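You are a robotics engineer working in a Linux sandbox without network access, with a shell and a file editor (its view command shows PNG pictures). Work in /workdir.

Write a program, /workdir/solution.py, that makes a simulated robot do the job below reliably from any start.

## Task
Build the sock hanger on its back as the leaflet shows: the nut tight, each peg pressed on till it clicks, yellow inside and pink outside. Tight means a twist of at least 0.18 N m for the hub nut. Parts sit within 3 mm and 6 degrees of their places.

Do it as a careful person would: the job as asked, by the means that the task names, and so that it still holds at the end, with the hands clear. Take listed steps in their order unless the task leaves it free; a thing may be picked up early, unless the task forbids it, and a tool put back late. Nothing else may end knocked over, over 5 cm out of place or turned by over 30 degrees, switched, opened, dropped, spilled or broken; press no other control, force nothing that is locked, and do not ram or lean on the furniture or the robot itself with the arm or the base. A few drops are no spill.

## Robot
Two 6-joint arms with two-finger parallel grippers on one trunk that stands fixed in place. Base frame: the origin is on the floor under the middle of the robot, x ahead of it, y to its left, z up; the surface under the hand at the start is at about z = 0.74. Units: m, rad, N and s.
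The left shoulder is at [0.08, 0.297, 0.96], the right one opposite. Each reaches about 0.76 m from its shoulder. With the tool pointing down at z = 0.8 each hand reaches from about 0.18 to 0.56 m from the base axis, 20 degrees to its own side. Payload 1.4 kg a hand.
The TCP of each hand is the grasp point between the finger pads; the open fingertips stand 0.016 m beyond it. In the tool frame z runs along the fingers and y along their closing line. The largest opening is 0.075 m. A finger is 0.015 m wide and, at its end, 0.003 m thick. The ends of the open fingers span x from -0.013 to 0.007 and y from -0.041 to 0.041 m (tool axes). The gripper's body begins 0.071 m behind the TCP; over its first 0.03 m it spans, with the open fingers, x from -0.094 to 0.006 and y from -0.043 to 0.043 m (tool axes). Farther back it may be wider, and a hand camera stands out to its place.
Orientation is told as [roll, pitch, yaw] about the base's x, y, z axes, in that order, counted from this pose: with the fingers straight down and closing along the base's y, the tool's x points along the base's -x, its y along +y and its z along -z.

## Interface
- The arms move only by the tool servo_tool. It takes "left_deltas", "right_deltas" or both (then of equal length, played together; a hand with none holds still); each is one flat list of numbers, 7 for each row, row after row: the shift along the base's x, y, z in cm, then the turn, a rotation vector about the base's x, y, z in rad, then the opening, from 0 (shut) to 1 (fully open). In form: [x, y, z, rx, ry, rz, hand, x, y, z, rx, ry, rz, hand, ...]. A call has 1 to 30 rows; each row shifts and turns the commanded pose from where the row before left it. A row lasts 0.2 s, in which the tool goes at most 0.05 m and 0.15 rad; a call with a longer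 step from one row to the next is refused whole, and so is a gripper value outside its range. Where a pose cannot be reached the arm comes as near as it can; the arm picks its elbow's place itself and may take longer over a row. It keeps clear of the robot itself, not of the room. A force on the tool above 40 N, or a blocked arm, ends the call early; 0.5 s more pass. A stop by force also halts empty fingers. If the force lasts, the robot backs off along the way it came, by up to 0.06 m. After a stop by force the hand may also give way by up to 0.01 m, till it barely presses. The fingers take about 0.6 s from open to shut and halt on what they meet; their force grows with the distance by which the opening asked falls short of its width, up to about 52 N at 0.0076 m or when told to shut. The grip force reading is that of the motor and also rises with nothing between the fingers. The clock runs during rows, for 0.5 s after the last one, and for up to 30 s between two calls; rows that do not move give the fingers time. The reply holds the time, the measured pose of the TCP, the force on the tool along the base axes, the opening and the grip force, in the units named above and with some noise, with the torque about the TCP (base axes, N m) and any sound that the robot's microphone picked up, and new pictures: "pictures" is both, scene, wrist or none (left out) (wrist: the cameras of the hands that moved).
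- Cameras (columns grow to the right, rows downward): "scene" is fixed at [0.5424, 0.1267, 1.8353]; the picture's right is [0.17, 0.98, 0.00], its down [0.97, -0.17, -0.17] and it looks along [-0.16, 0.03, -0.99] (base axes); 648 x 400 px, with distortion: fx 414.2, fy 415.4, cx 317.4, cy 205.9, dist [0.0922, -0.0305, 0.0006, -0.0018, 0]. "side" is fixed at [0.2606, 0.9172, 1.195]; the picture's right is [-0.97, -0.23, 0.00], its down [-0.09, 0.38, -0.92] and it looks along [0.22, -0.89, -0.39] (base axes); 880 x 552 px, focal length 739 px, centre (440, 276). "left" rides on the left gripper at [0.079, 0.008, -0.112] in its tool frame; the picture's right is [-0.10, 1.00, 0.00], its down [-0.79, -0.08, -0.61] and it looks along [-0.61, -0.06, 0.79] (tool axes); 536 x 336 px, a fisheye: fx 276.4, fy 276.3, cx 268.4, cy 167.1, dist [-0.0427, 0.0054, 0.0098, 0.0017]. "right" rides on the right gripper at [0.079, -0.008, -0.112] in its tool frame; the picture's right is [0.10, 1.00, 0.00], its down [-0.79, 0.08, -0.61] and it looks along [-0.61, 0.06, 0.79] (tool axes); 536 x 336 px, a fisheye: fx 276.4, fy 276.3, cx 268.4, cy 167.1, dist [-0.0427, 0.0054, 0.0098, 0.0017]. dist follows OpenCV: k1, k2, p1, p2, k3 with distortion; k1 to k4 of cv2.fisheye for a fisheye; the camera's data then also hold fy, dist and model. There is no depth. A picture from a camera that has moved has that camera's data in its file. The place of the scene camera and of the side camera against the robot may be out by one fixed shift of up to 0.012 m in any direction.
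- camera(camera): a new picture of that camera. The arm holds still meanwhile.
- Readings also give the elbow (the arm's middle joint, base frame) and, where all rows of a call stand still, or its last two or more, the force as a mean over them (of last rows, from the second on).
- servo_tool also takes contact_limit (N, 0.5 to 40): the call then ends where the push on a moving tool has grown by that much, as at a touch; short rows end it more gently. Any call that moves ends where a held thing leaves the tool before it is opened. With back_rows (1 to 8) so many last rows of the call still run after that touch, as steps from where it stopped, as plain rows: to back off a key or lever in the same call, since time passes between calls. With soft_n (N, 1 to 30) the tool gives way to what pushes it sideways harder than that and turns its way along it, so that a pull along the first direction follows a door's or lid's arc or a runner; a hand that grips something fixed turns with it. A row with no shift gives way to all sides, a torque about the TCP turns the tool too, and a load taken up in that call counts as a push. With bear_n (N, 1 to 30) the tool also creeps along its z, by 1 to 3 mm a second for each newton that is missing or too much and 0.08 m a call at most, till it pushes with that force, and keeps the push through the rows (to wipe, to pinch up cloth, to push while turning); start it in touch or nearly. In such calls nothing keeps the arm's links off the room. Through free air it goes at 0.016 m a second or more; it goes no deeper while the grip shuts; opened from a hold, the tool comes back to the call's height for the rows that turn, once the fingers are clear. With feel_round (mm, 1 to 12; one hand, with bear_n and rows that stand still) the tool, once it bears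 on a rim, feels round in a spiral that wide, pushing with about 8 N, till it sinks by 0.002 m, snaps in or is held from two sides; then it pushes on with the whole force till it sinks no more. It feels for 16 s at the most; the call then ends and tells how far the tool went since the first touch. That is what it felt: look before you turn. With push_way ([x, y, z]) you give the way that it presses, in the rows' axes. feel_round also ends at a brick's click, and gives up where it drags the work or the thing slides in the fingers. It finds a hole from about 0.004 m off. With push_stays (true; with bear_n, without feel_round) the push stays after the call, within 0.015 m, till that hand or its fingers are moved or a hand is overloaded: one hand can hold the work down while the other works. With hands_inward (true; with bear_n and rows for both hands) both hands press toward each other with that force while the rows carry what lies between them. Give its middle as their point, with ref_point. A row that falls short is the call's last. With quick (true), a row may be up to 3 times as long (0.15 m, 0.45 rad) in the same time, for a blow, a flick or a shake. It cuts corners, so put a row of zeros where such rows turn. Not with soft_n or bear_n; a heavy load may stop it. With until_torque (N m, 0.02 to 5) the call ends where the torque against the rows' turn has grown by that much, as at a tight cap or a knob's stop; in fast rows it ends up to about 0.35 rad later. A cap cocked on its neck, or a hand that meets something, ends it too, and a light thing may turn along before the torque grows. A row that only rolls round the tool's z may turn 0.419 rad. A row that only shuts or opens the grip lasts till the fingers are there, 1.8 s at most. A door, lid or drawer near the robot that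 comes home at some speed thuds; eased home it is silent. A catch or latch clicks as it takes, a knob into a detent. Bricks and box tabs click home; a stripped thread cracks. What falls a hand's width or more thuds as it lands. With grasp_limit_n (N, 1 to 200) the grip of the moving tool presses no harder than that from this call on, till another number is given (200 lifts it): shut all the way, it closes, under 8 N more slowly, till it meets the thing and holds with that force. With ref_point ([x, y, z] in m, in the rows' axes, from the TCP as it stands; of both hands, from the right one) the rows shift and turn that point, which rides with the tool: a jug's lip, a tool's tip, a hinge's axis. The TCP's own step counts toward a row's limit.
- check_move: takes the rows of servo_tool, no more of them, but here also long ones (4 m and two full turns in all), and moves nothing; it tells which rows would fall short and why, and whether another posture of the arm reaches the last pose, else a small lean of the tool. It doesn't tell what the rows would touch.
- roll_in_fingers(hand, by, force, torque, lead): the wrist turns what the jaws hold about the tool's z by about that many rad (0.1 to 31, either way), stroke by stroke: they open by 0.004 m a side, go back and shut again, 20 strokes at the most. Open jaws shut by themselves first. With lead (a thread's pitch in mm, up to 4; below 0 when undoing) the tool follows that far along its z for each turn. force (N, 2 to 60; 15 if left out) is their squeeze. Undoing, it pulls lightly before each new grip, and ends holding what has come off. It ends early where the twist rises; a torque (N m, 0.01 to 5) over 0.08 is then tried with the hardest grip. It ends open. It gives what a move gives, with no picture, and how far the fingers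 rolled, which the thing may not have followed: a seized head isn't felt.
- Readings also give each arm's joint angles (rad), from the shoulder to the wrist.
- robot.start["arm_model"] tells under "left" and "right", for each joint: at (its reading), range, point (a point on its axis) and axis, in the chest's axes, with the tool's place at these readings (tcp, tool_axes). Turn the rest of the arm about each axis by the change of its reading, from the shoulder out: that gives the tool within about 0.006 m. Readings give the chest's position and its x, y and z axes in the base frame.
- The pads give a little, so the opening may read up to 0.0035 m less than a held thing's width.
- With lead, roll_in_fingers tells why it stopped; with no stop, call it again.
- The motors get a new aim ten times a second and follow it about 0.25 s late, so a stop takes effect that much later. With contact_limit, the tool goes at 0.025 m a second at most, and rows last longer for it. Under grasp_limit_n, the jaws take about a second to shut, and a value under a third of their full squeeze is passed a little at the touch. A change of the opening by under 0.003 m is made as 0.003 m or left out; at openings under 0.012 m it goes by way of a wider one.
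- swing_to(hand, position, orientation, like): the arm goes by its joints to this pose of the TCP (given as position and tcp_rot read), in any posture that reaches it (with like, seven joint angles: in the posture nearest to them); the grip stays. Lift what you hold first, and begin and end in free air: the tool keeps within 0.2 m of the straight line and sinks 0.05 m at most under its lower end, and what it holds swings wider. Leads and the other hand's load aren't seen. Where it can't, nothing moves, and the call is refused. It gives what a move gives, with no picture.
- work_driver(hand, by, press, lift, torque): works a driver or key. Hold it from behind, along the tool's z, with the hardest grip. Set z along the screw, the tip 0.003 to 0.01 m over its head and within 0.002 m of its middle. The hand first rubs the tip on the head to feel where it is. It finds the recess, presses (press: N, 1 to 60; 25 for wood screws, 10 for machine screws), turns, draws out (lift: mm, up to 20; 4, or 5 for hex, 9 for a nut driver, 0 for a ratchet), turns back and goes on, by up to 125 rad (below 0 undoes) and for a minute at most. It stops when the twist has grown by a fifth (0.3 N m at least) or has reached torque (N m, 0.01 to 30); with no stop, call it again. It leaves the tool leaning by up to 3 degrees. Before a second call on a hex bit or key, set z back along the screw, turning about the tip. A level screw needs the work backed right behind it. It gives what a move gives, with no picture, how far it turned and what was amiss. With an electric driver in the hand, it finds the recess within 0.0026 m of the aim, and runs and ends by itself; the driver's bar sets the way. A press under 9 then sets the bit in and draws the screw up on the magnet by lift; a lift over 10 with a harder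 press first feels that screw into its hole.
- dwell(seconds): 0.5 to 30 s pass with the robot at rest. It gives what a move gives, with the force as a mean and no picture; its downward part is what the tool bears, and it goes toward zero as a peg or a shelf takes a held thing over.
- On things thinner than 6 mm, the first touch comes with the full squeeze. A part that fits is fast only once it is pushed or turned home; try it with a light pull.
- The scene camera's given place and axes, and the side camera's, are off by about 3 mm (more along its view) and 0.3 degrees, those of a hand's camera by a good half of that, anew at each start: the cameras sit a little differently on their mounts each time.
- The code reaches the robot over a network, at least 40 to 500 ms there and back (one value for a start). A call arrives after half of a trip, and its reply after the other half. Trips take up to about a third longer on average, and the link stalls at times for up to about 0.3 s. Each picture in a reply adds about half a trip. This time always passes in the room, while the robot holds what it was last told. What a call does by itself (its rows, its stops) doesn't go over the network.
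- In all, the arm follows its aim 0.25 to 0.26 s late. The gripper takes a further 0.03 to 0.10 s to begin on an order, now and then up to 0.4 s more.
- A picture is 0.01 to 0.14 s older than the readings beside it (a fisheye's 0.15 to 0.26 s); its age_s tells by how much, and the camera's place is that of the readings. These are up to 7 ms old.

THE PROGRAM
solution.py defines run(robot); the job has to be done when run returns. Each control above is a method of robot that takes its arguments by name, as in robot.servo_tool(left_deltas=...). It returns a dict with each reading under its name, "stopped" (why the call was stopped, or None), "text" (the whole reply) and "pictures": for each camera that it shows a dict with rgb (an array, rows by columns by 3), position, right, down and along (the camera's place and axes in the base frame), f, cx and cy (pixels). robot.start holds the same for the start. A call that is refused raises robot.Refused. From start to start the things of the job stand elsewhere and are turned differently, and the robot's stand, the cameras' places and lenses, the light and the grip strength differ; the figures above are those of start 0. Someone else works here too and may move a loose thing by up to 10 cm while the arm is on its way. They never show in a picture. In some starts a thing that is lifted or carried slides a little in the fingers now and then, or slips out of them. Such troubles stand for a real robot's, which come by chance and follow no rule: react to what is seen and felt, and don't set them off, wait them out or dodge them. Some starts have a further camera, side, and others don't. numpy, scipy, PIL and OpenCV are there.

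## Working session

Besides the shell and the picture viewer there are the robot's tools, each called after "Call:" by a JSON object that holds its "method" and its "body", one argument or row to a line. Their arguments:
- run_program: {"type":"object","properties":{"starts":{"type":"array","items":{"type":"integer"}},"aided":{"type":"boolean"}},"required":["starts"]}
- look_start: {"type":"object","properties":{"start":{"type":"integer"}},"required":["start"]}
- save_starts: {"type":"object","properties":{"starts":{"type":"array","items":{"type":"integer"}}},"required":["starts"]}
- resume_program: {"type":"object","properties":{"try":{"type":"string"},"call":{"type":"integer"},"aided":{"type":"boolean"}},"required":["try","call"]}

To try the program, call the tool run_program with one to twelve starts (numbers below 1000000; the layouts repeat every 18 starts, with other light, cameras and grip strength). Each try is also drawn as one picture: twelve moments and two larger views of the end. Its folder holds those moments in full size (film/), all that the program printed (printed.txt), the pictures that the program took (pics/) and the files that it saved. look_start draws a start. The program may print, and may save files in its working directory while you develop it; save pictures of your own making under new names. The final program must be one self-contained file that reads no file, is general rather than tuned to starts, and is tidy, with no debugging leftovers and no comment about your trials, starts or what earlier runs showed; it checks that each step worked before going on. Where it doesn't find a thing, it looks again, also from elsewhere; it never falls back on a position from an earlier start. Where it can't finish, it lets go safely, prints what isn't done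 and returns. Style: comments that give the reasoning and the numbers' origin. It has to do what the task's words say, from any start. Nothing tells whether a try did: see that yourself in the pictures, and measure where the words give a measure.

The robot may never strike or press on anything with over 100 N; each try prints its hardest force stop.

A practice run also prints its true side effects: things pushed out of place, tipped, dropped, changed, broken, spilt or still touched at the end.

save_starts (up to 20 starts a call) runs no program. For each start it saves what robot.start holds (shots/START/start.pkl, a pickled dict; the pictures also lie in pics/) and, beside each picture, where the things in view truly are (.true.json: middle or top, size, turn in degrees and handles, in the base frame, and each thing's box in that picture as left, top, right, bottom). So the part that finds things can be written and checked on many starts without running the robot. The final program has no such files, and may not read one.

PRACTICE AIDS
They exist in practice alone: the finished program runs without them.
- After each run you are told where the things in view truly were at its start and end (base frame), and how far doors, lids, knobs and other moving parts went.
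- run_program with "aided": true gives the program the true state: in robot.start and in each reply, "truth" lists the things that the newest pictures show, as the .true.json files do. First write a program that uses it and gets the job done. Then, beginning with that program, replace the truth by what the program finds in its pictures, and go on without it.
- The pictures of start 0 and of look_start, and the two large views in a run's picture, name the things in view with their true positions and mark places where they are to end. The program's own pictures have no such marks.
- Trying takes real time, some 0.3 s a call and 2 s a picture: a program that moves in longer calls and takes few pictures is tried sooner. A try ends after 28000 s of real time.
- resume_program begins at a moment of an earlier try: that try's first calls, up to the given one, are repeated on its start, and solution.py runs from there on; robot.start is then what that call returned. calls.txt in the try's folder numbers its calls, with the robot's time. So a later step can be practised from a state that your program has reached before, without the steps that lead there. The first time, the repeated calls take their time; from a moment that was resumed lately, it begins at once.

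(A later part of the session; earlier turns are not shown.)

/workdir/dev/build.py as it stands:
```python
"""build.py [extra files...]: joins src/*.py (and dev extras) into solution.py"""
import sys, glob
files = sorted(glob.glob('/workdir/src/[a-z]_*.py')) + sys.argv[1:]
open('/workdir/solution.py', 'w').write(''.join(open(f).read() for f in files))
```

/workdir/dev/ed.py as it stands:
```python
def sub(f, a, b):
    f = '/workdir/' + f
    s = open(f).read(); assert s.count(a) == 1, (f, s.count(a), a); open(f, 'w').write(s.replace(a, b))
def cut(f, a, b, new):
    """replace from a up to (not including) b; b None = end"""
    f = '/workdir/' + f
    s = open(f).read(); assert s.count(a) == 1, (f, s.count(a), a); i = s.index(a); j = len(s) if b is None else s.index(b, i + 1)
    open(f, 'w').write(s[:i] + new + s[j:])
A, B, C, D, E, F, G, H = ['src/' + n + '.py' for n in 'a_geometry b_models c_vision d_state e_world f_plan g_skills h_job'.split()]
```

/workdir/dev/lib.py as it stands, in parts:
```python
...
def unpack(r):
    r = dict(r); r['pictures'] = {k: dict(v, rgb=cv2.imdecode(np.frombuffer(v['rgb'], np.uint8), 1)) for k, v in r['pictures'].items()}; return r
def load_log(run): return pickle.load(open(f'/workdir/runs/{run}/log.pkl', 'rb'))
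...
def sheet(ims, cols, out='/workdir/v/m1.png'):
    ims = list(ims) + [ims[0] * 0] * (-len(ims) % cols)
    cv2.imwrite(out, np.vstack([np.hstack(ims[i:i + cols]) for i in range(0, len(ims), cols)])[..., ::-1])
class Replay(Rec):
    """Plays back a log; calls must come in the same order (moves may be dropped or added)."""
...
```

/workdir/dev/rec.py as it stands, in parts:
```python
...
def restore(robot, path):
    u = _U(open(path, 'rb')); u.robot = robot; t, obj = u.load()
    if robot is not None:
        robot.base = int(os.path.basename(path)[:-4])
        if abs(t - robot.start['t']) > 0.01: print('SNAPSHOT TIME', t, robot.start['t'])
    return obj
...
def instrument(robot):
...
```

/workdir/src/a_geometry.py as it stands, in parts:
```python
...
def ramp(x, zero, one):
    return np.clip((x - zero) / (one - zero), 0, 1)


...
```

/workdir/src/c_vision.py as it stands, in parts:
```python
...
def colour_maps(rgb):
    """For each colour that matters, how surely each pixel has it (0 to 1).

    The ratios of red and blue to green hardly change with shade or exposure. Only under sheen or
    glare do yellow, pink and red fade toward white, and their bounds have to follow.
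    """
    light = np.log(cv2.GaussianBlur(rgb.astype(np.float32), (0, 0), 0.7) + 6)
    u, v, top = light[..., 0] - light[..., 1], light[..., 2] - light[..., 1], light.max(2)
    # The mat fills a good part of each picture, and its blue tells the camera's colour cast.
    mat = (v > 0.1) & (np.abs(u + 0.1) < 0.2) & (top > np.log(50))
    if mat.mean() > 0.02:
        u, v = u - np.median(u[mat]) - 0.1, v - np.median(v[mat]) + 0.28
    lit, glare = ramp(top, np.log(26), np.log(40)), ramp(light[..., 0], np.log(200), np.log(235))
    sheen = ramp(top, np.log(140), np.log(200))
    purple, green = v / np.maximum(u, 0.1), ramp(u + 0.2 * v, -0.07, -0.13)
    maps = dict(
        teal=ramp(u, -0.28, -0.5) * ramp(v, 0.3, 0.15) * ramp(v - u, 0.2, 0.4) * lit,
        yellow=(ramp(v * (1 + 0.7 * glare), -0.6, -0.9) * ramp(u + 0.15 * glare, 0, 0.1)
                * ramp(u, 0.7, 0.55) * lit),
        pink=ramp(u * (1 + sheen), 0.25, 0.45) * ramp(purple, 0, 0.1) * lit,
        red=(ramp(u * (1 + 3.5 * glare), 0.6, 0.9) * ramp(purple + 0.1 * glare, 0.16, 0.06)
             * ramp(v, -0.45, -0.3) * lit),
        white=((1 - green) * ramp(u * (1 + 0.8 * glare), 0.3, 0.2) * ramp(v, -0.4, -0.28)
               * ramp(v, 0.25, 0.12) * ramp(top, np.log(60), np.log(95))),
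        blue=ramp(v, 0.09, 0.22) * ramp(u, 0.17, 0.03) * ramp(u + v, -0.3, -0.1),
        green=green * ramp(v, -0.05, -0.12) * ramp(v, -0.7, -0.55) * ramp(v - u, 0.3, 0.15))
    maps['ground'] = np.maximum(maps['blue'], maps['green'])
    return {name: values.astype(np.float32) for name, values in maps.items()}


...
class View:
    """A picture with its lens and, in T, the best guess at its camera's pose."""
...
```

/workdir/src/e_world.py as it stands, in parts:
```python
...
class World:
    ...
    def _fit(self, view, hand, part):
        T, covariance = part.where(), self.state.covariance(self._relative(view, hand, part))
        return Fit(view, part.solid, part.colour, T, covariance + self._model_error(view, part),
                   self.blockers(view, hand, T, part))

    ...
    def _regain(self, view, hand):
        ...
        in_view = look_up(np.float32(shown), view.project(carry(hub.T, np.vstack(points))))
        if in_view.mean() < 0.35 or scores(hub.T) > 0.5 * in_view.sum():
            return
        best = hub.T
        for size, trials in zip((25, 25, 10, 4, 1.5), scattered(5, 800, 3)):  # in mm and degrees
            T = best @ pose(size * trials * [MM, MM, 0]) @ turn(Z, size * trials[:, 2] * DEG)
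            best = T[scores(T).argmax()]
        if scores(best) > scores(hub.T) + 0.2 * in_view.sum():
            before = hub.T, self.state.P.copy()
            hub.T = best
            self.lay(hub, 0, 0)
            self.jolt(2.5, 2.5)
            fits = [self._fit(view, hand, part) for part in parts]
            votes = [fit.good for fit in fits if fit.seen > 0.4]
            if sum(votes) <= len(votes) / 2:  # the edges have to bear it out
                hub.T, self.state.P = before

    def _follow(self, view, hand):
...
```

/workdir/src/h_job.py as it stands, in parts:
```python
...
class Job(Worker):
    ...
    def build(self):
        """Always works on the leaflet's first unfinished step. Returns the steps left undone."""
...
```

View /workdir/v/m1.png

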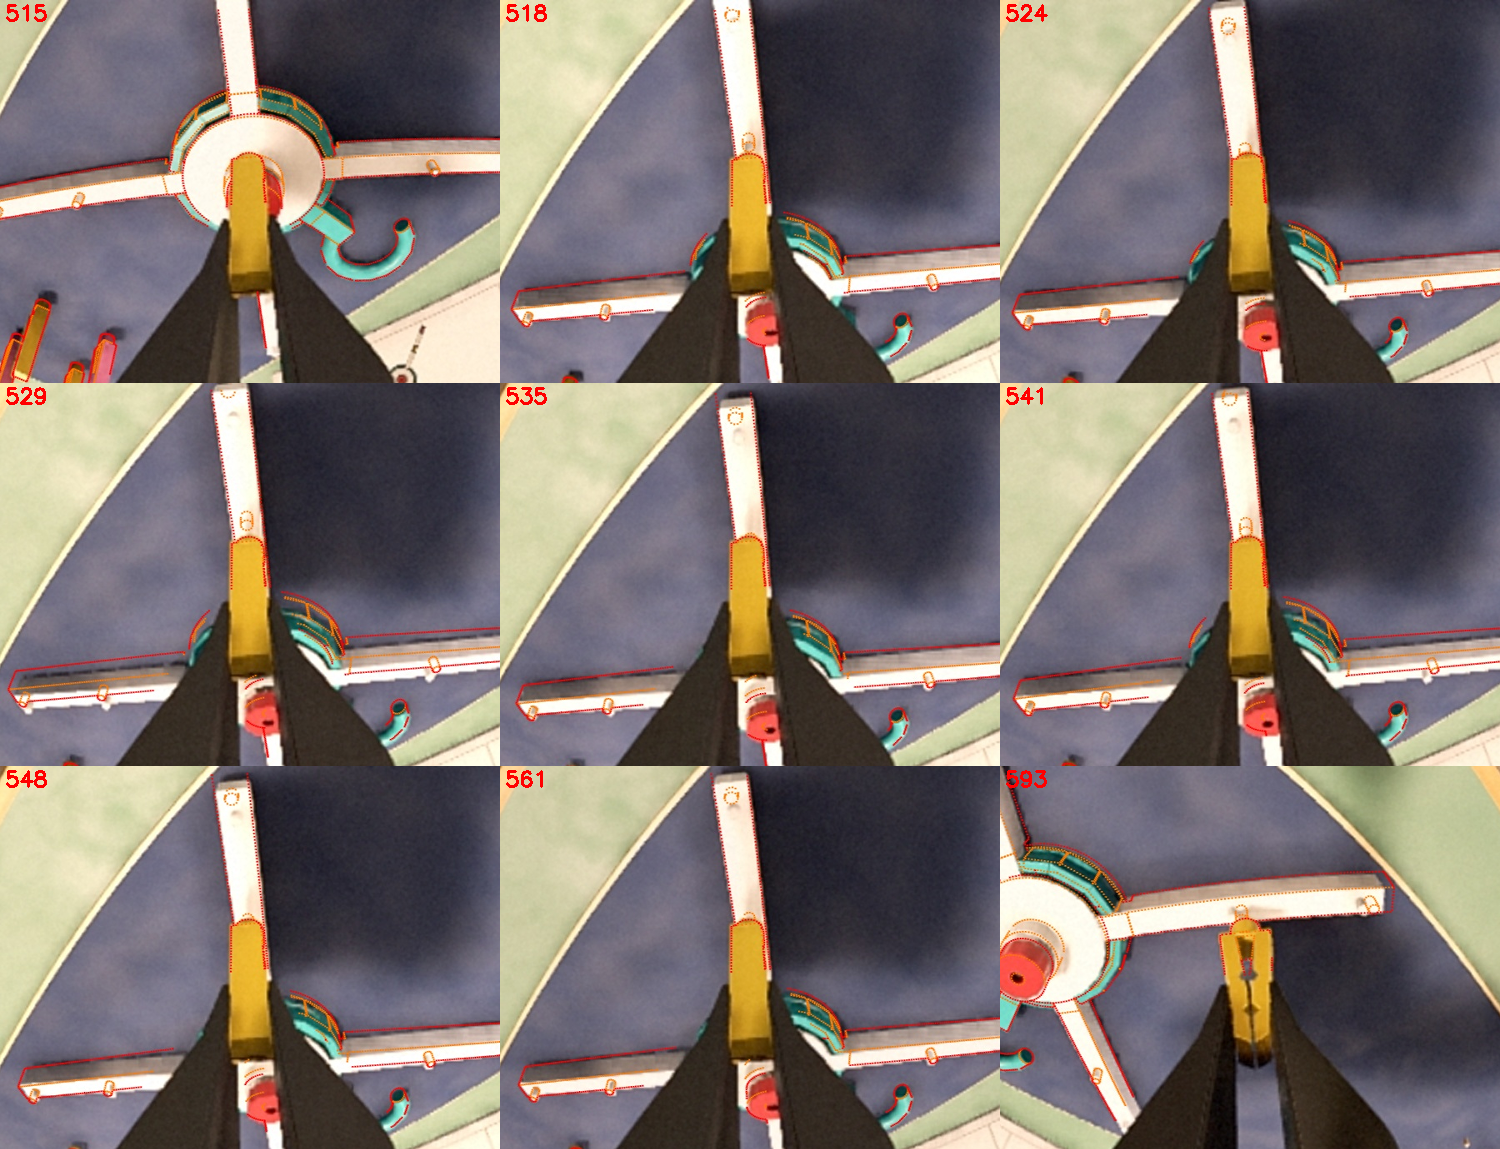

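```bash
cd /workdir/runs; grep -H REGAIN 0[23]*/trace.txt | cut -c1-150 | tail -40; cd ../dev; cat > z.py <<'EOF'
from lib import *
log = load_log('035_start144'); ims = []
for n in (518, 593):
    view = View(unpack(log[n][2])['pictures']['left']); c = view.colours
    ims += [view.rgb.astype(np.uint8), (np.dstack([c['white'], c['ground'], c['teal']]) * 255).astype(np.uint8)]
    if n == 518: print(view.rgb[10:90:10, 264], view.rgb[180:192:2, 160])
sheet(ims, 2)
EOF
python z.py
```

```text
028_start13/trace.txt:[439 t856] REGAIN [346.68 -98.63 746.95] yaw 95 tilt 0 -> [346.4 -99.4 747. ] yaw 100 tilt 0
028_start13/trace.txt:[466 t910] REGAIN [348.2  -97.4  746.97] yaw 99 tilt 0 -> [351.2  -99.14 747.  ] yaw 103 tilt 0
028_start5/trace.txt:[538 t974] REGAIN [515.39 106.22 746.72] yaw 7 tilt 0 -> [511.88 104.63 747.  ] yaw 12 tilt 0
028_start7/trace.txt:[385 t674] REGAIN [ 449.82 -138.77  746.88] yaw 88 tilt 0 -> [ 447.61 -142.36  747.  ] yaw 91 tilt 0
028_start8/trace.txt:[372 t778] REGAIN [455.57 -71.19 746.9 ] yaw 83 tilt 0 -> [458.07 -75.01 747.  ] yaw 88 tilt 0
028_start8/trace.txt:[384 t796] REGAIN [457.95 -74.87 747.  ] yaw 88 tilt 0 -> [454.17 -74.4  747.  ] yaw 91 tilt 0
028_start8/trace.txt:[445 t910] REGAIN [459.02 -74.9  747.02] yaw 87 tilt 0 -> [457.13 -73.94 747.  ] yaw 91 tilt 0
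028_start9/trace.txt:[417 t909] REGAIN [388.77 -13.26 746.87] yaw 86 tilt 0 -> [391.72 -14.18 747.  ] yaw 91 tilt 0
030_start12/trace.txt:[741 t1518] REGAIN [445.61 -30.62 746.63] yaw -90 tilt 0 -> [455.65 -23.1  747.  ] yaw -89 tilt 0
030_start12/trace.txt:[1098 t2050] REGAIN [443.21 -32.61 747.09] yaw -81 tilt 0 -> [437.55 -28.87 747.  ] yaw -84 tilt 0
030_start12/trace.txt:[1416 t2433] REGAIN [444.64 -33.74 747.15] yaw -75 tilt 0 -> [438.77 -27.92 747.  ] yaw -77 tilt 0
030_start12/trace.txt:[1933 t3056] REGAIN [452.64 -33.28 747.35] yaw -63 tilt 1 -> [444.41 -26.1  747.  ] yaw -65 tilt 0
030_start13/trace.txt:[604 t1130] REGAIN [346.54 -79.3  746.68] yaw 87 tilt 0 -> [349.59 -80.08 747.  ] yaw 92 tilt 0
030_start13/trace.txt:[617 t1148] REGAIN [348.74 -79.79 746.99] yaw 91 tilt 0 -> [348.89 -78.12 747.  ] yaw 97 tilt 0
030_start14/trace.txt:[520 t1096] REGAIN [404.74 -33.08 746.76] yaw 90 tilt 0 -> [405.56 -34.31 747.02] yaw 96 tilt 0
030_start14/trace.txt:[533 t1119] REGAIN [451.74 -19.28 746.52] yaw 111 tilt 0 -> [405.75 -34.18 747.27] yaw 97 tilt 0
030_start17/trace.txt:[531 t1013] REGAIN [435.03 -31.22 746.68] yaw 88 tilt 0 -> [437.28 -35.86 747.  ] yaw 91 tilt 0
030_start17/trace.txt:[617 t1160] REGAIN [434.33 -35.73 746.9 ] yaw 96 tilt 0 -> [433.22 -37.13 747.  ] yaw 101 tilt 0
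030_start17/trace.txt:[662 t1235] REGAIN [433.73 -39.63 746.96] yaw 102 tilt 0 -> [432.84 -40.21 747.  ] yaw 107 tilt 0
030_start17/trace.txt:[939 t1650] REGAIN [435.5   15.43 746.89] yaw 102 tilt 0 -> [434.24 -39.7  747.  ] yaw 108 tilt 0
030_start9/trace.txt:[555 t1164] REGAIN [467.4   13.45 746.83] yaw 110 tilt 0 -> [391.84 -13.52 747.  ] yaw 97 tilt 0
031_start109/trace.txt:[433 t817] REGAIN [457.33 -81.69 746.81] yaw 88 tilt 0 -> [455.73 -81.98 747.  ] yaw 93 tilt 0
031_start109/trace.txt:[507 t952] REGAIN [459.09 -81.99 746.94] yaw 96 tilt 0 -> [458.41 -81.16 747.  ] yaw 101 tilt 0
031_start115/trace.txt:[461 t841] REGAIN [ 448.18 -149.1   746.82] yaw 87 tilt 0 -> [ 446.08 -150.72  747.  ] yaw 91 tilt 0
031_start121/trace.txt:[79 t186] REGAIN [350.27 -80.72 746.98] yaw 90 tilt 0 -> [345.57 -87.72 747.  ] yaw 78 tilt 0
031_start122/trace.txt:[338 t705] REGAIN [392.46 -36.14 746.84] yaw 86 tilt 0 -> [391.23 -38.64 747.  ] yaw 90 tilt 0
032_start136/trace.txt:[375 t740] REGAIN [392.84  41.62 746.85] yaw 177 tilt 0 -> [390.24  38.71 747.  ] yaw -179 tilt 0
032_start137/trace.txt:[547 t1082] REGAIN [425.2  -32.8  746.81] yaw -88 tilt 0 -> [428.67 -33.23 747.  ] yaw -82 tilt 0
032_start137/trace.txt:[557 t1098] REGAIN [428.14 -33.64 747.  ] yaw -83 tilt 0 -> [427.56 -33.26 747.  ] yaw -78 tilt 0
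033_start129/trace.txt:[412 t952] REGAIN [358.64  21.07 746.72] yaw -2 tilt 0 -> [356.03  18.96 747.  ] yaw 1 tilt 0
035_start144/trace.txt:[518 t980] REGAIN [457.05   7.33 746.84] yaw 4 tilt 0 -> [447.04  14.96 747.  ] yaw 4 tilt 0
035_start144/trace.txt:[529 t996] REGAIN [453.05   9.51 747.01] yaw 3 tilt 0 -> [444.11  15.27 747.  ] yaw 3 tilt 0
035_start144/trace.txt:[541 t1012] REGAIN [449.97  12.69 747.04] yaw 3 tilt 0 -> [442.88  18.24 747.  ] yaw 3 tilt 0
035_start144/trace.txt:[566 t1044] REGAIN [451.05  10.84 747.05] yaw 3 tilt 0 -> [442.28  16.3  747.  ] yaw 3 tilt 0
035_start145/trace.txt:[389 t733] REGAIN [455.49 -80.38 746.81] yaw 87 tilt 0 -> [456.77 -83.36 747.  ] yaw 91 tilt 0
035_start150/trace.txt:[385 t780] REGAIN [401.13 -24.93 746.84] yaw 88 tilt 0 -> [399.97 -30.1  747.  ] yaw 83 tilt 0
035_start150/trace.txt:[402 t821] REGAIN [397.72 -30.48 747.  ] yaw 84 tilt 0 -> [398.03 -36.22 747.  ] yaw 77 tilt 0
035_start152/trace.txt:[513 t956] REGAIN [457.68 -57.04 746.83] yaw 3 tilt 0 -> [457.27 -59.26 747.  ] yaw 8 tilt 0
035_start153/trace.txt:[426 t1006] REGAIN [387.95 -18.03 746.8 ] yaw 85 tilt 0 -> [388.02 -19.77 747.  ] yaw 90 tilt 0
035_start155/trace.txt:[521 t961] REGAIN [429.63 -28.99 746.81] yaw -92 tilt 0 -> [428.76 -30.65 747.  ] yaw -86 tilt 0
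[[255. 255. 228.]
 [255. 254. 237.]
 [255. 255. 238.]
 [255. 254. 241.]
 [255. 255. 246.]
 [255. 254. 248.]
 [255. 254. 248.]
 [254. 255. 243.]] [[ 80.  65.  61.]
 [254. 242. 230.]
 [255. 254. 251.]
 [255. 255. 255.]
 [255. 255. 253.]
 [227. 218. 220.]]
```

View /workdir/v/m1.png

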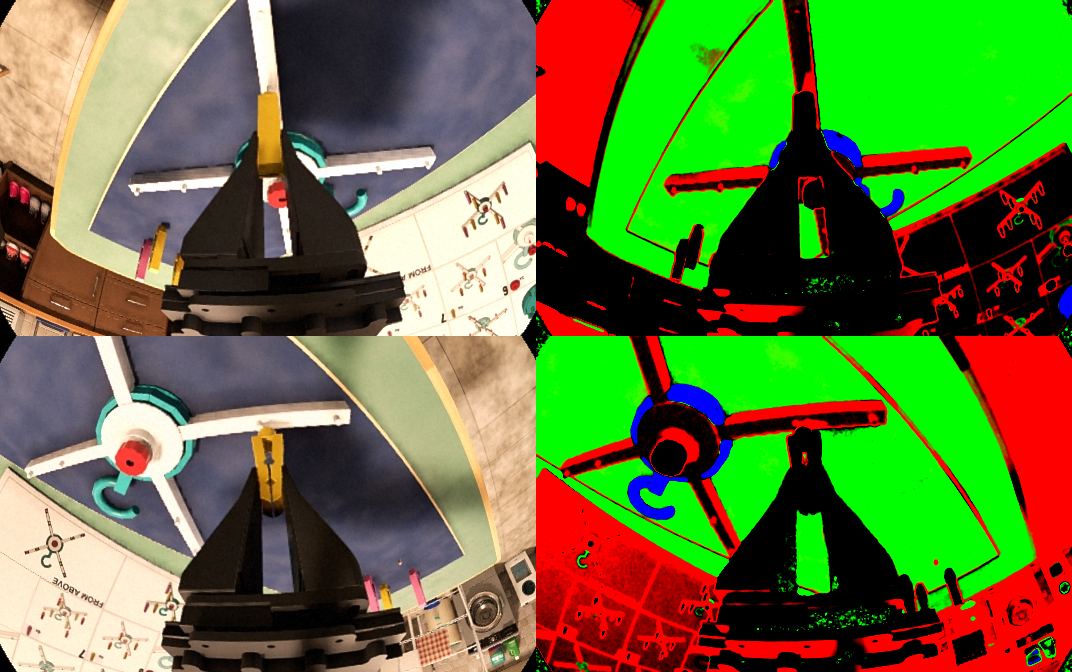

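```bash
cd /workdir/dev; cat > z2.py <<'EOF'
from ed import *
sub(C, '''        u, v = u - np.median(u[mat]) - 0.1, v - np.median(v[mat]) + 0.28
''', '''        cast = ramp(light[..., 1], np.log(245), np.log(190))  # overexposed white has none
        u, v = u - cast * (np.median(u[mat]) + 0.1), v - cast * (np.median(v[mat]) - 0.28)
''')
sub(E, '''            before = hub.T, self.state.P.copy()
            hub.T = best
''', '''            before = hub.T, self.state.P.copy()
            old_score = sum(max(0, self._fit(view, hand, part).score) for part in parts)
            hub.T = best
''')
sub(E, '''            if sum(votes) <= len(votes) / 2:  # the edges have to bear it out
                hub.T, self.state.P = before
''', '''            if sum(votes) <= len(votes) / 2 or sum(max(0, fit.score) for fit in fits) < old_score:
                hub.T, self.state.P = before  # the edges don't bear it out
''')
EOF
python z2.py; python z.py > /dev/null; cd ../runs; for d in 02[89]_* 03*; do awk -v d=$d '/ take /{k=$0; n=0; p=0} /inhand/{n++} /PRESS/{p++} /put_down/{n=-9} /MISHAP.*slipped/{ split(k,a," "); print d, $1, $2, a[1], a[2], a[4], a[5], "looks", n, "presses", p}' $d/trace.txt; done
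```

```text
028_start13 [753 t1320] [742 t1297] yellow peg looks -9 presses 0
028_start4 [1125 t2094] [1115 t2071] yellow peg looks 0 presses 0
029_start0 [510 t927] [497 t905] yellow peg looks 0 presses 0
029_start0 [527 t957] [515 t933] yellow peg looks 0 presses 0
029_start0 [638 t1119] [628 t1103] yellow peg looks 0 presses 0
029_start0 [708 t1221] [693 t1195] yellow peg looks 0 presses 0
030_start12 [80 t188] [70 t166] white arm looks -9 presses 0
030_start12 [219 t577] [209 t557] white arm looks 0 presses 0
030_start12 [235 t608] [224 t586] white arm looks 0 presses 0
030_start12 [868 t1739] [854 t1714] yellow peg looks 0 presses 0
030_start13 [223 t403] [209 t382] white arm looks -9 presses 0
030_start13 [300 t550] [290 t530] teal hook looks 0 presses 0
030_start13 [767 t1378] [756 t1360] pink peg looks 0 presses 0
030_start14 [51 t130] [39 t107] white arm looks 0 presses 0
030_start17 [163 t345] [151 t325] white arm looks 0 presses 0
030_start17 [283 t537] [272 t523] white disc looks 0 presses 0
030_start17 [673 t1252] [662 t1235] yellow peg looks 0 presses 0
030_start17 [689 t1277] [678 t1258] yellow peg looks 0 presses 0
030_start4 [36 t90] [24 t69] teal hub looks -9 presses 0
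030_start4 [107 t226] [95 t199] white arm looks 0 presses 0
030_start9 [81 t206] [67 t182] white arm looks 0 presses 0
031_start121 [547 t1079] [536 t1059] yellow peg looks 0 presses 0
031_start121 [733 t1372] [724 t1358] pink peg looks 0 presses 0
032_start130 [32 t75] [22 t57] teal hub looks -9 presses 0
032_start137 [193 t402] [183 t380] white arm looks 0 presses 0
032_start139 [694 t1352] [684 t1333] yellow peg looks 0 presses 0
034_start126 [756 t1338] [746 t1324] pink peg looks 0 presses 0
035_start153 [244 t579] [235 t557] red nut looks 0 presses 0
035_start153 [655 t1463] [644 t1442] yellow peg looks 0 presses 0
```

View /workdir/v/m1.png

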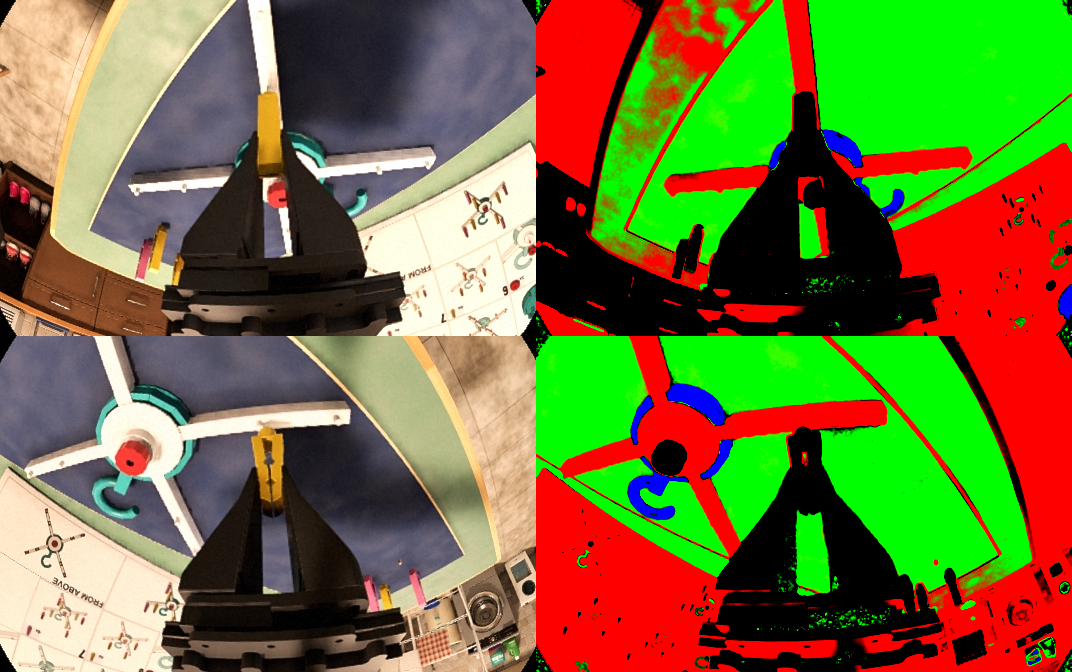

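```bash
cd /workdir/dev; sed -i 's/np.log(245), np.log(190))  # overexposed/np.log(250), np.log(228))  # overexposed/' ../src/c_vision.py; cat > z.py <<'EOF'
from lib import *
ims = []
rng = np.random.default_rng(3)
for run, cam in (('035_start144', 'left'), ('031_start122', 'left'), ('030_start14', 'left'), ('034_start126', 'right'), ('032_start129', 'left'), ('031_start114', 'left')):
    log = load_log(run); pics = [e[2] for e in log if cam in e[2]['pictures']]
    r = log[518][2] if run == '035_start144' else max(pics[::3], key=lambda r: (unpack(r)['pictures'][cam]['rgb'][..., 1] > 225).mean())
    view = View(unpack(r)['pictures'][cam]); c = view.colours
    ims += [view.rgb.astype(np.uint8), (np.clip(np.dstack([c['white'] + c['yellow'] + c['pink'], c['ground'] + c['yellow'], c['teal'] + c['pink'] + c['red']]), 0, 1) * 255).astype(np.uint8)]
sheet([cv2.resize(i, None, fx=0.75, fy=0.75) for i in ims], 4)
EOF
python z.py
```

```text
(no output)
```

View /workdir/v/m1.png

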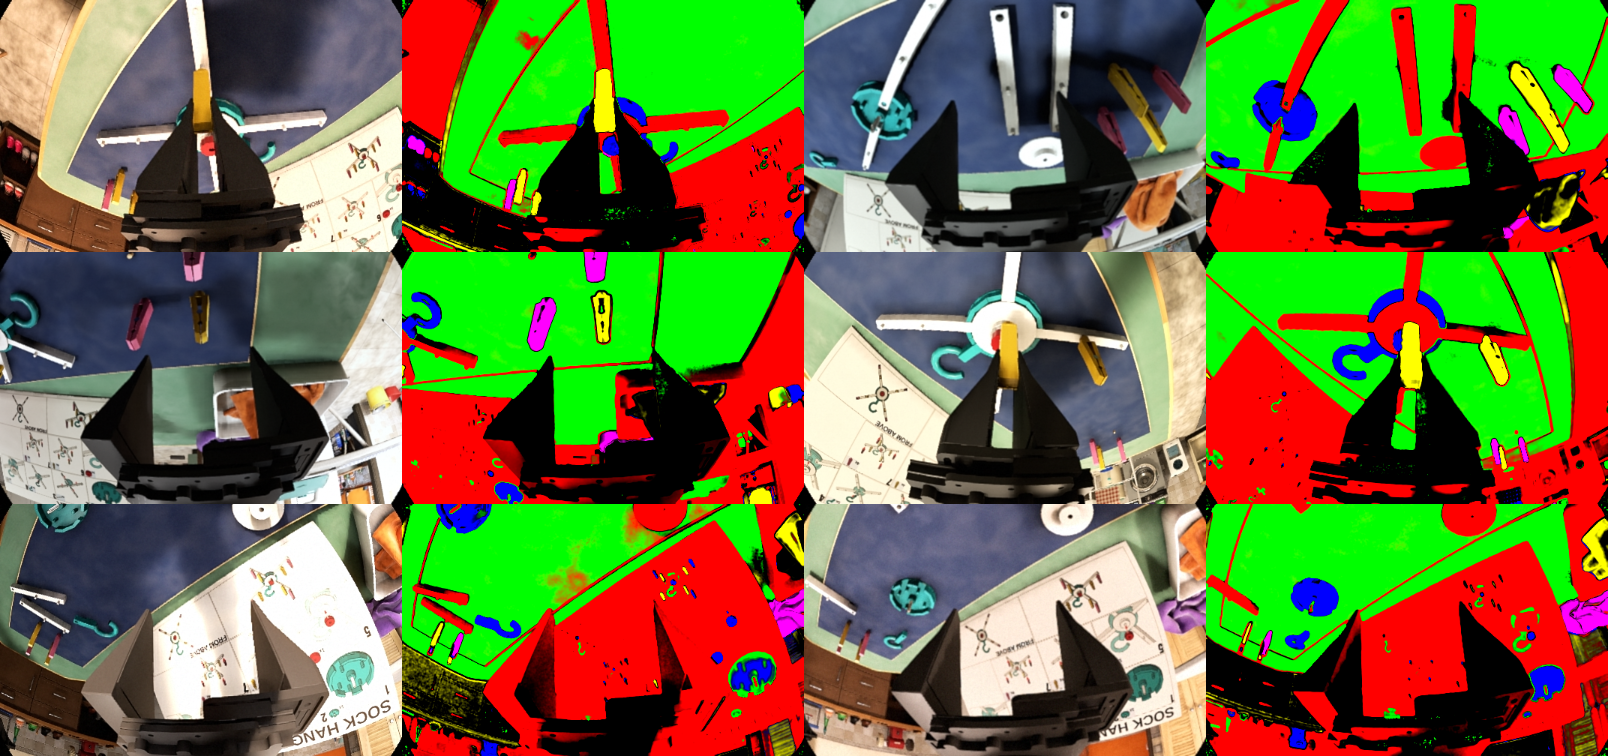

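```bash
cd /workdir/dev; sed -i 's/\* ramp(v, 0.25, 0.12) \* ramp(top/* ramp(v, 0.22, 0.09) * ramp(top/' ../src/c_vision.py; cat > t_regain.py <<'EOF'
from lib import *
import os
run, at = sys.argv[1], int(sys.argv[2])
snap = max(int(f[:-4]) for f in os.listdir(f'/workdir/runs/{run}/snap') if int(f[:-4]) < at)
os.makedirs(f'/tmp/rp{run}', exist_ok=True)
robot = Replay(run, snap); job = restore(robot, f'/workdir/runs/{run}/snap/{snap}.pkl'); os.chdir(f'/tmp/rp{run}'); say = instrument(robot)
for p in job.world.parts: p.__dict__.setdefault('stuck', 0)
robot.all = robot.all[:int(sys.argv[3]) + 1]
try: job.build()
except Stop: pass
print(run, [l[:110] for l in open('trace.txt') if 'REGAIN' in l])
EOF
(for a in "035_start144 518 545" "035_start150 385 404" "031_start121 79 80" "035_start152 513 514" ; do python t_regain.py $a; done > /tmp/r1.txt 2>&1 &) ; for a in "032_start137 547 558" "035_start145 389 390" "035_start153 426 427" "035_start155 521 522"; do python t_regain.py $a; done 2>&1 | cut -c1-400;  python t_sup.py 035_start144 031_start122 031_start114 032_start129 030_start17; cut -c1-400 /tmp/r1.txt
```

```text
032_start137 ['[547 t1082] REGAIN [425.2  -32.78 746.81] yaw -88 tilt 0 -> [428.6  -33.16 747.  ] yaw -82 tilt 0\n']
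035_start145 []
035_start153 ['[426 t1006] REGAIN [387.95 -18.03 746.8 ] yaw 85 tilt 0 -> [388.18 -19.73 747.  ] yaw 90 tilt 0\n']
035_start155 ['[521 t961] REGAIN [429.64 -28.99 746.81] yaw -92 tilt 0 -> [428.59 -30.83 747.  ] yaw -86 tilt 0\n']
035_start144 {'white': ([0.69, 0.85], [0.51, 0.67]), 'teal': ([0.65, 0.69], [0.43, 0.51]), 'yellow': ([0.8, 0.78], [0.68, 0.66]), 'pink': ([0.83, 0.86], [0.72, 0.78]), 'red': ([0.82, 0.82], [0.75, 0.78])}
031_start122 {'teal': ([0.69, 0.64], [0.53, 0.51]), 'white': ([0.82, 0.79], [0.68, 0.66]), 'pink': ([0.82, 0.81], [0.71, 0.7]), 'yellow': ([0.79, 0.83], [0.66, 0.72]), 'red': ([0.64, 0.76], [0.54, 0.67])}
031_start114 {'white': ([0.78, 0.82], [0.59, 0.64]), 'teal': ([0.6, 0.59], [0.39, 0.42]), 'yellow': ([0.77, 0.76], [0.62, 0.61]), 'pink': ([0.7, 0.75], [0.48, 0.53]), 'red': ([0.74, 0.71], [0.66, 0.61])}
032_start129 {'teal': ([0.79, 0.75], [0.69, 0.65]), 'white': ([0.88, 0.87], [0.81, 0.76]), 'red': ([0.88, 0.82], [0.88, 0.82]), 'yellow': ([0.71, 0.73], [0.54, 0.55]), 'pink': ([0.83, 0.77], [0.78, 0.75])}
030_start17 {'white': ([0.87, 0.85], [0.72, 0.72]), 'teal': ([0.72, 0.69], [0.58, 0.56]), 'yellow': ([0.75, 0.77], [0.49, 0.49]), 'pink': ([0.87, 0.86], [0.79, 0.79]), 'red': ([0.75, 0.84], [0.63, 0.81])}
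Trying again, since the left arm falls short.
Trying again, since the left arm falls short.
Trying again, since the left arm falls short.
Trying again, since the left arm falls short.
Trying again, since the left arm falls short.
Trying again, since the left arm falls short.
Trying again, since the left arm falls short.
Trying again, since the left arm falls short.
Trying again, since the left arm falls short.
Trying again, since the left arm falls short.
Trying again, since the left arm falls short.
035_start144 []
035_start150 ['[385 t780] REGAIN [401.13 -24.93 746.84] yaw 88 tilt 0 -> [399.97 -30.16 747.  ] yaw 83 tilt 0\n', '[402 t821] REGAIN [397.71 -30.5  747.  ] yaw 84 tilt 0 -> [398.01 -36.31 747.  ] yaw 77 tilt 0\n']
031_start121 []
035_start152 ['[513 t956] REGAIN [457.68 -57.04 746.83] yaw 3 tilt 0 -> [457.21 -59.15 747.  ] yaw 8 tilt 0\n']
```

```bash
cd /workdir/runs; for a in "031_start121 79" "035_start145 389" "032_start137 557" "035_start144 518" "035_start144 524"; do set -- $a; echo $1; grep "^\[$2 " $1/trace.txt | grep see | cut -c1-230; grep "^\[$2 " /tmp/rp$1/trace.txt | grep see | cut -c1-230; done; tail -5 /tmp/rp031_start121/trace.txt | cut -c1-200
```

```text
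031_start121
[79 t186]   see right 2.3s ypeg:1.0/0.50 ppeg:1.0/0.79 ppeg:0.5/0.80 warm:0.8/0.86 ypeg:1.0/0.77 thook:0.1/0.47 warm:0.5/0.62 thub:0.9/0.59 warm:0.5/0.83 missing 17 []
[79 t186]   see right 3.2s ypeg:1.0/0.50 ppeg:1.0/0.85 ppeg:0.5/0.80 warm:0.8/0.90 ypeg:1.0/0.77 thook:0.1/0.47 warm:0.5/0.76 thub:0.9/0.61 warm:0.5/0.89 missing 17 []
035_start145
[389 t733]   see right 1.0s thub:0.6/0.75 wdisc:1.0/0.76 warm:0.8/0.89 warm:0.8/0.86 thook:0.3/0.77 warm:0.8/0.88 rnut:1.0/0.76 warm:0.2/0.90 missing 16 []
[389 t733]   see right 1.6s thub:0.7/0.71 wdisc:1.0/0.76 warm:0.8/0.92 warm:0.8/0.91 thook:0.4/0.75 warm:0.8/0.88 rnut:1.0/0.77 warm:0.2/0.90 missing 16 []
032_start137
[557 t1098]   see right 1.2s thub:0.7/0.68 warm:0.8/0.77 wdisc:1.0/0.77 warm:0.8/0.77 thook:0.8/0.60 warm:0.8/0.91 rnut:1.0/0.80 warm:0.2/0.75 missing 16 []
[557 t1098]   see right 0.4s thub:0.7/0.62 wdisc:1.0/0.77 warm:0.8/0.76 warm:0.8/0.74 warm:0.8/0.87 rnut:1.0/0.82 thook:0.7/0.56 warm:0.2/0.73 missing 16 []
035_start144
[518 t980]   see left 0.8s ypeg*:0.5/0.90 warm:0.5/0.46 thub:0.3/0.16 wdisc:0.2/0.15 warm:0.8/0.63 warm:0.7/0.56 thook:0.3/0.88 warm:0.1/0.42 rnut:0.3/0.46 ypeg:0.4/0.93 missing 16 []
[518 t980]   see left 0.5s ypeg*:0.5/0.90 warm:0.5/0.86 thub:0.2/0.67 warm:0.8/0.94 warm:0.7/0.84 thook:0.3/0.87 warm:0.1/0.93 rnut:0.3/0.69 ypeg:0.4/0.95 missing 16 []
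035_start144
[524 t989]   see left 0.9s ypeg*:0.5/0.90 warm:0.4/0.65 thub:0.2/0.58 warm:0.8/0.70 warm:0.7/0.63 thook:0.2/0.87 warm:0.2/0.51 rnut:0.2/0.71 ypeg:0.3/0.84 missing 16 []
[72 t173] look_at [ 0.29 -0.34  0.76] 0.21
[74 t177]   see right 2.2s ypeg:1.0/0.57 ppeg:1.0/0.87 warm:0.8/0.84 ppeg:1.0/0.75 ypeg:1.0/0.70 thook:0.3/0.70 warm:1.0/0.87 warm:0.2/0.79 thub:0.3/0.54 missing 17 []
[74 t177] take white arm right cost 2.3 at [ 356.73 -325.26  746.92] yaw -168 tilt 0 lean 9 w 13 to [330.8  -62.14 746.99] yaw 135 tilt 0
[76 t182]   see right 0.6s ypeg:1.0/0.62 ppeg:1.0/0.89 ppeg:0.4/0.78 ypeg:1.0/0.76 thook:0.6/0.77 warm:0.4/0.78 thub:0.9/0.60 warm:0.7/0.90 warm:0.7/0.85 missing 17 []
[79 t186]   see right 3.2s ypeg:1.0/0.50 ppeg:1.0/0.85 ppeg:0.5/0.80 warm:0.8/0.90 ypeg:1.0/0.77 thook:0.1/0.47 warm:0.5/0.76 thub:0.9/0.61 warm:0.5/0.89 missing 17 []
```

```bash
cd /workdir/dev; awk 'length > 100' ../src/*.py; python build.py rec.py main3.py
```

```text
(no output)
```

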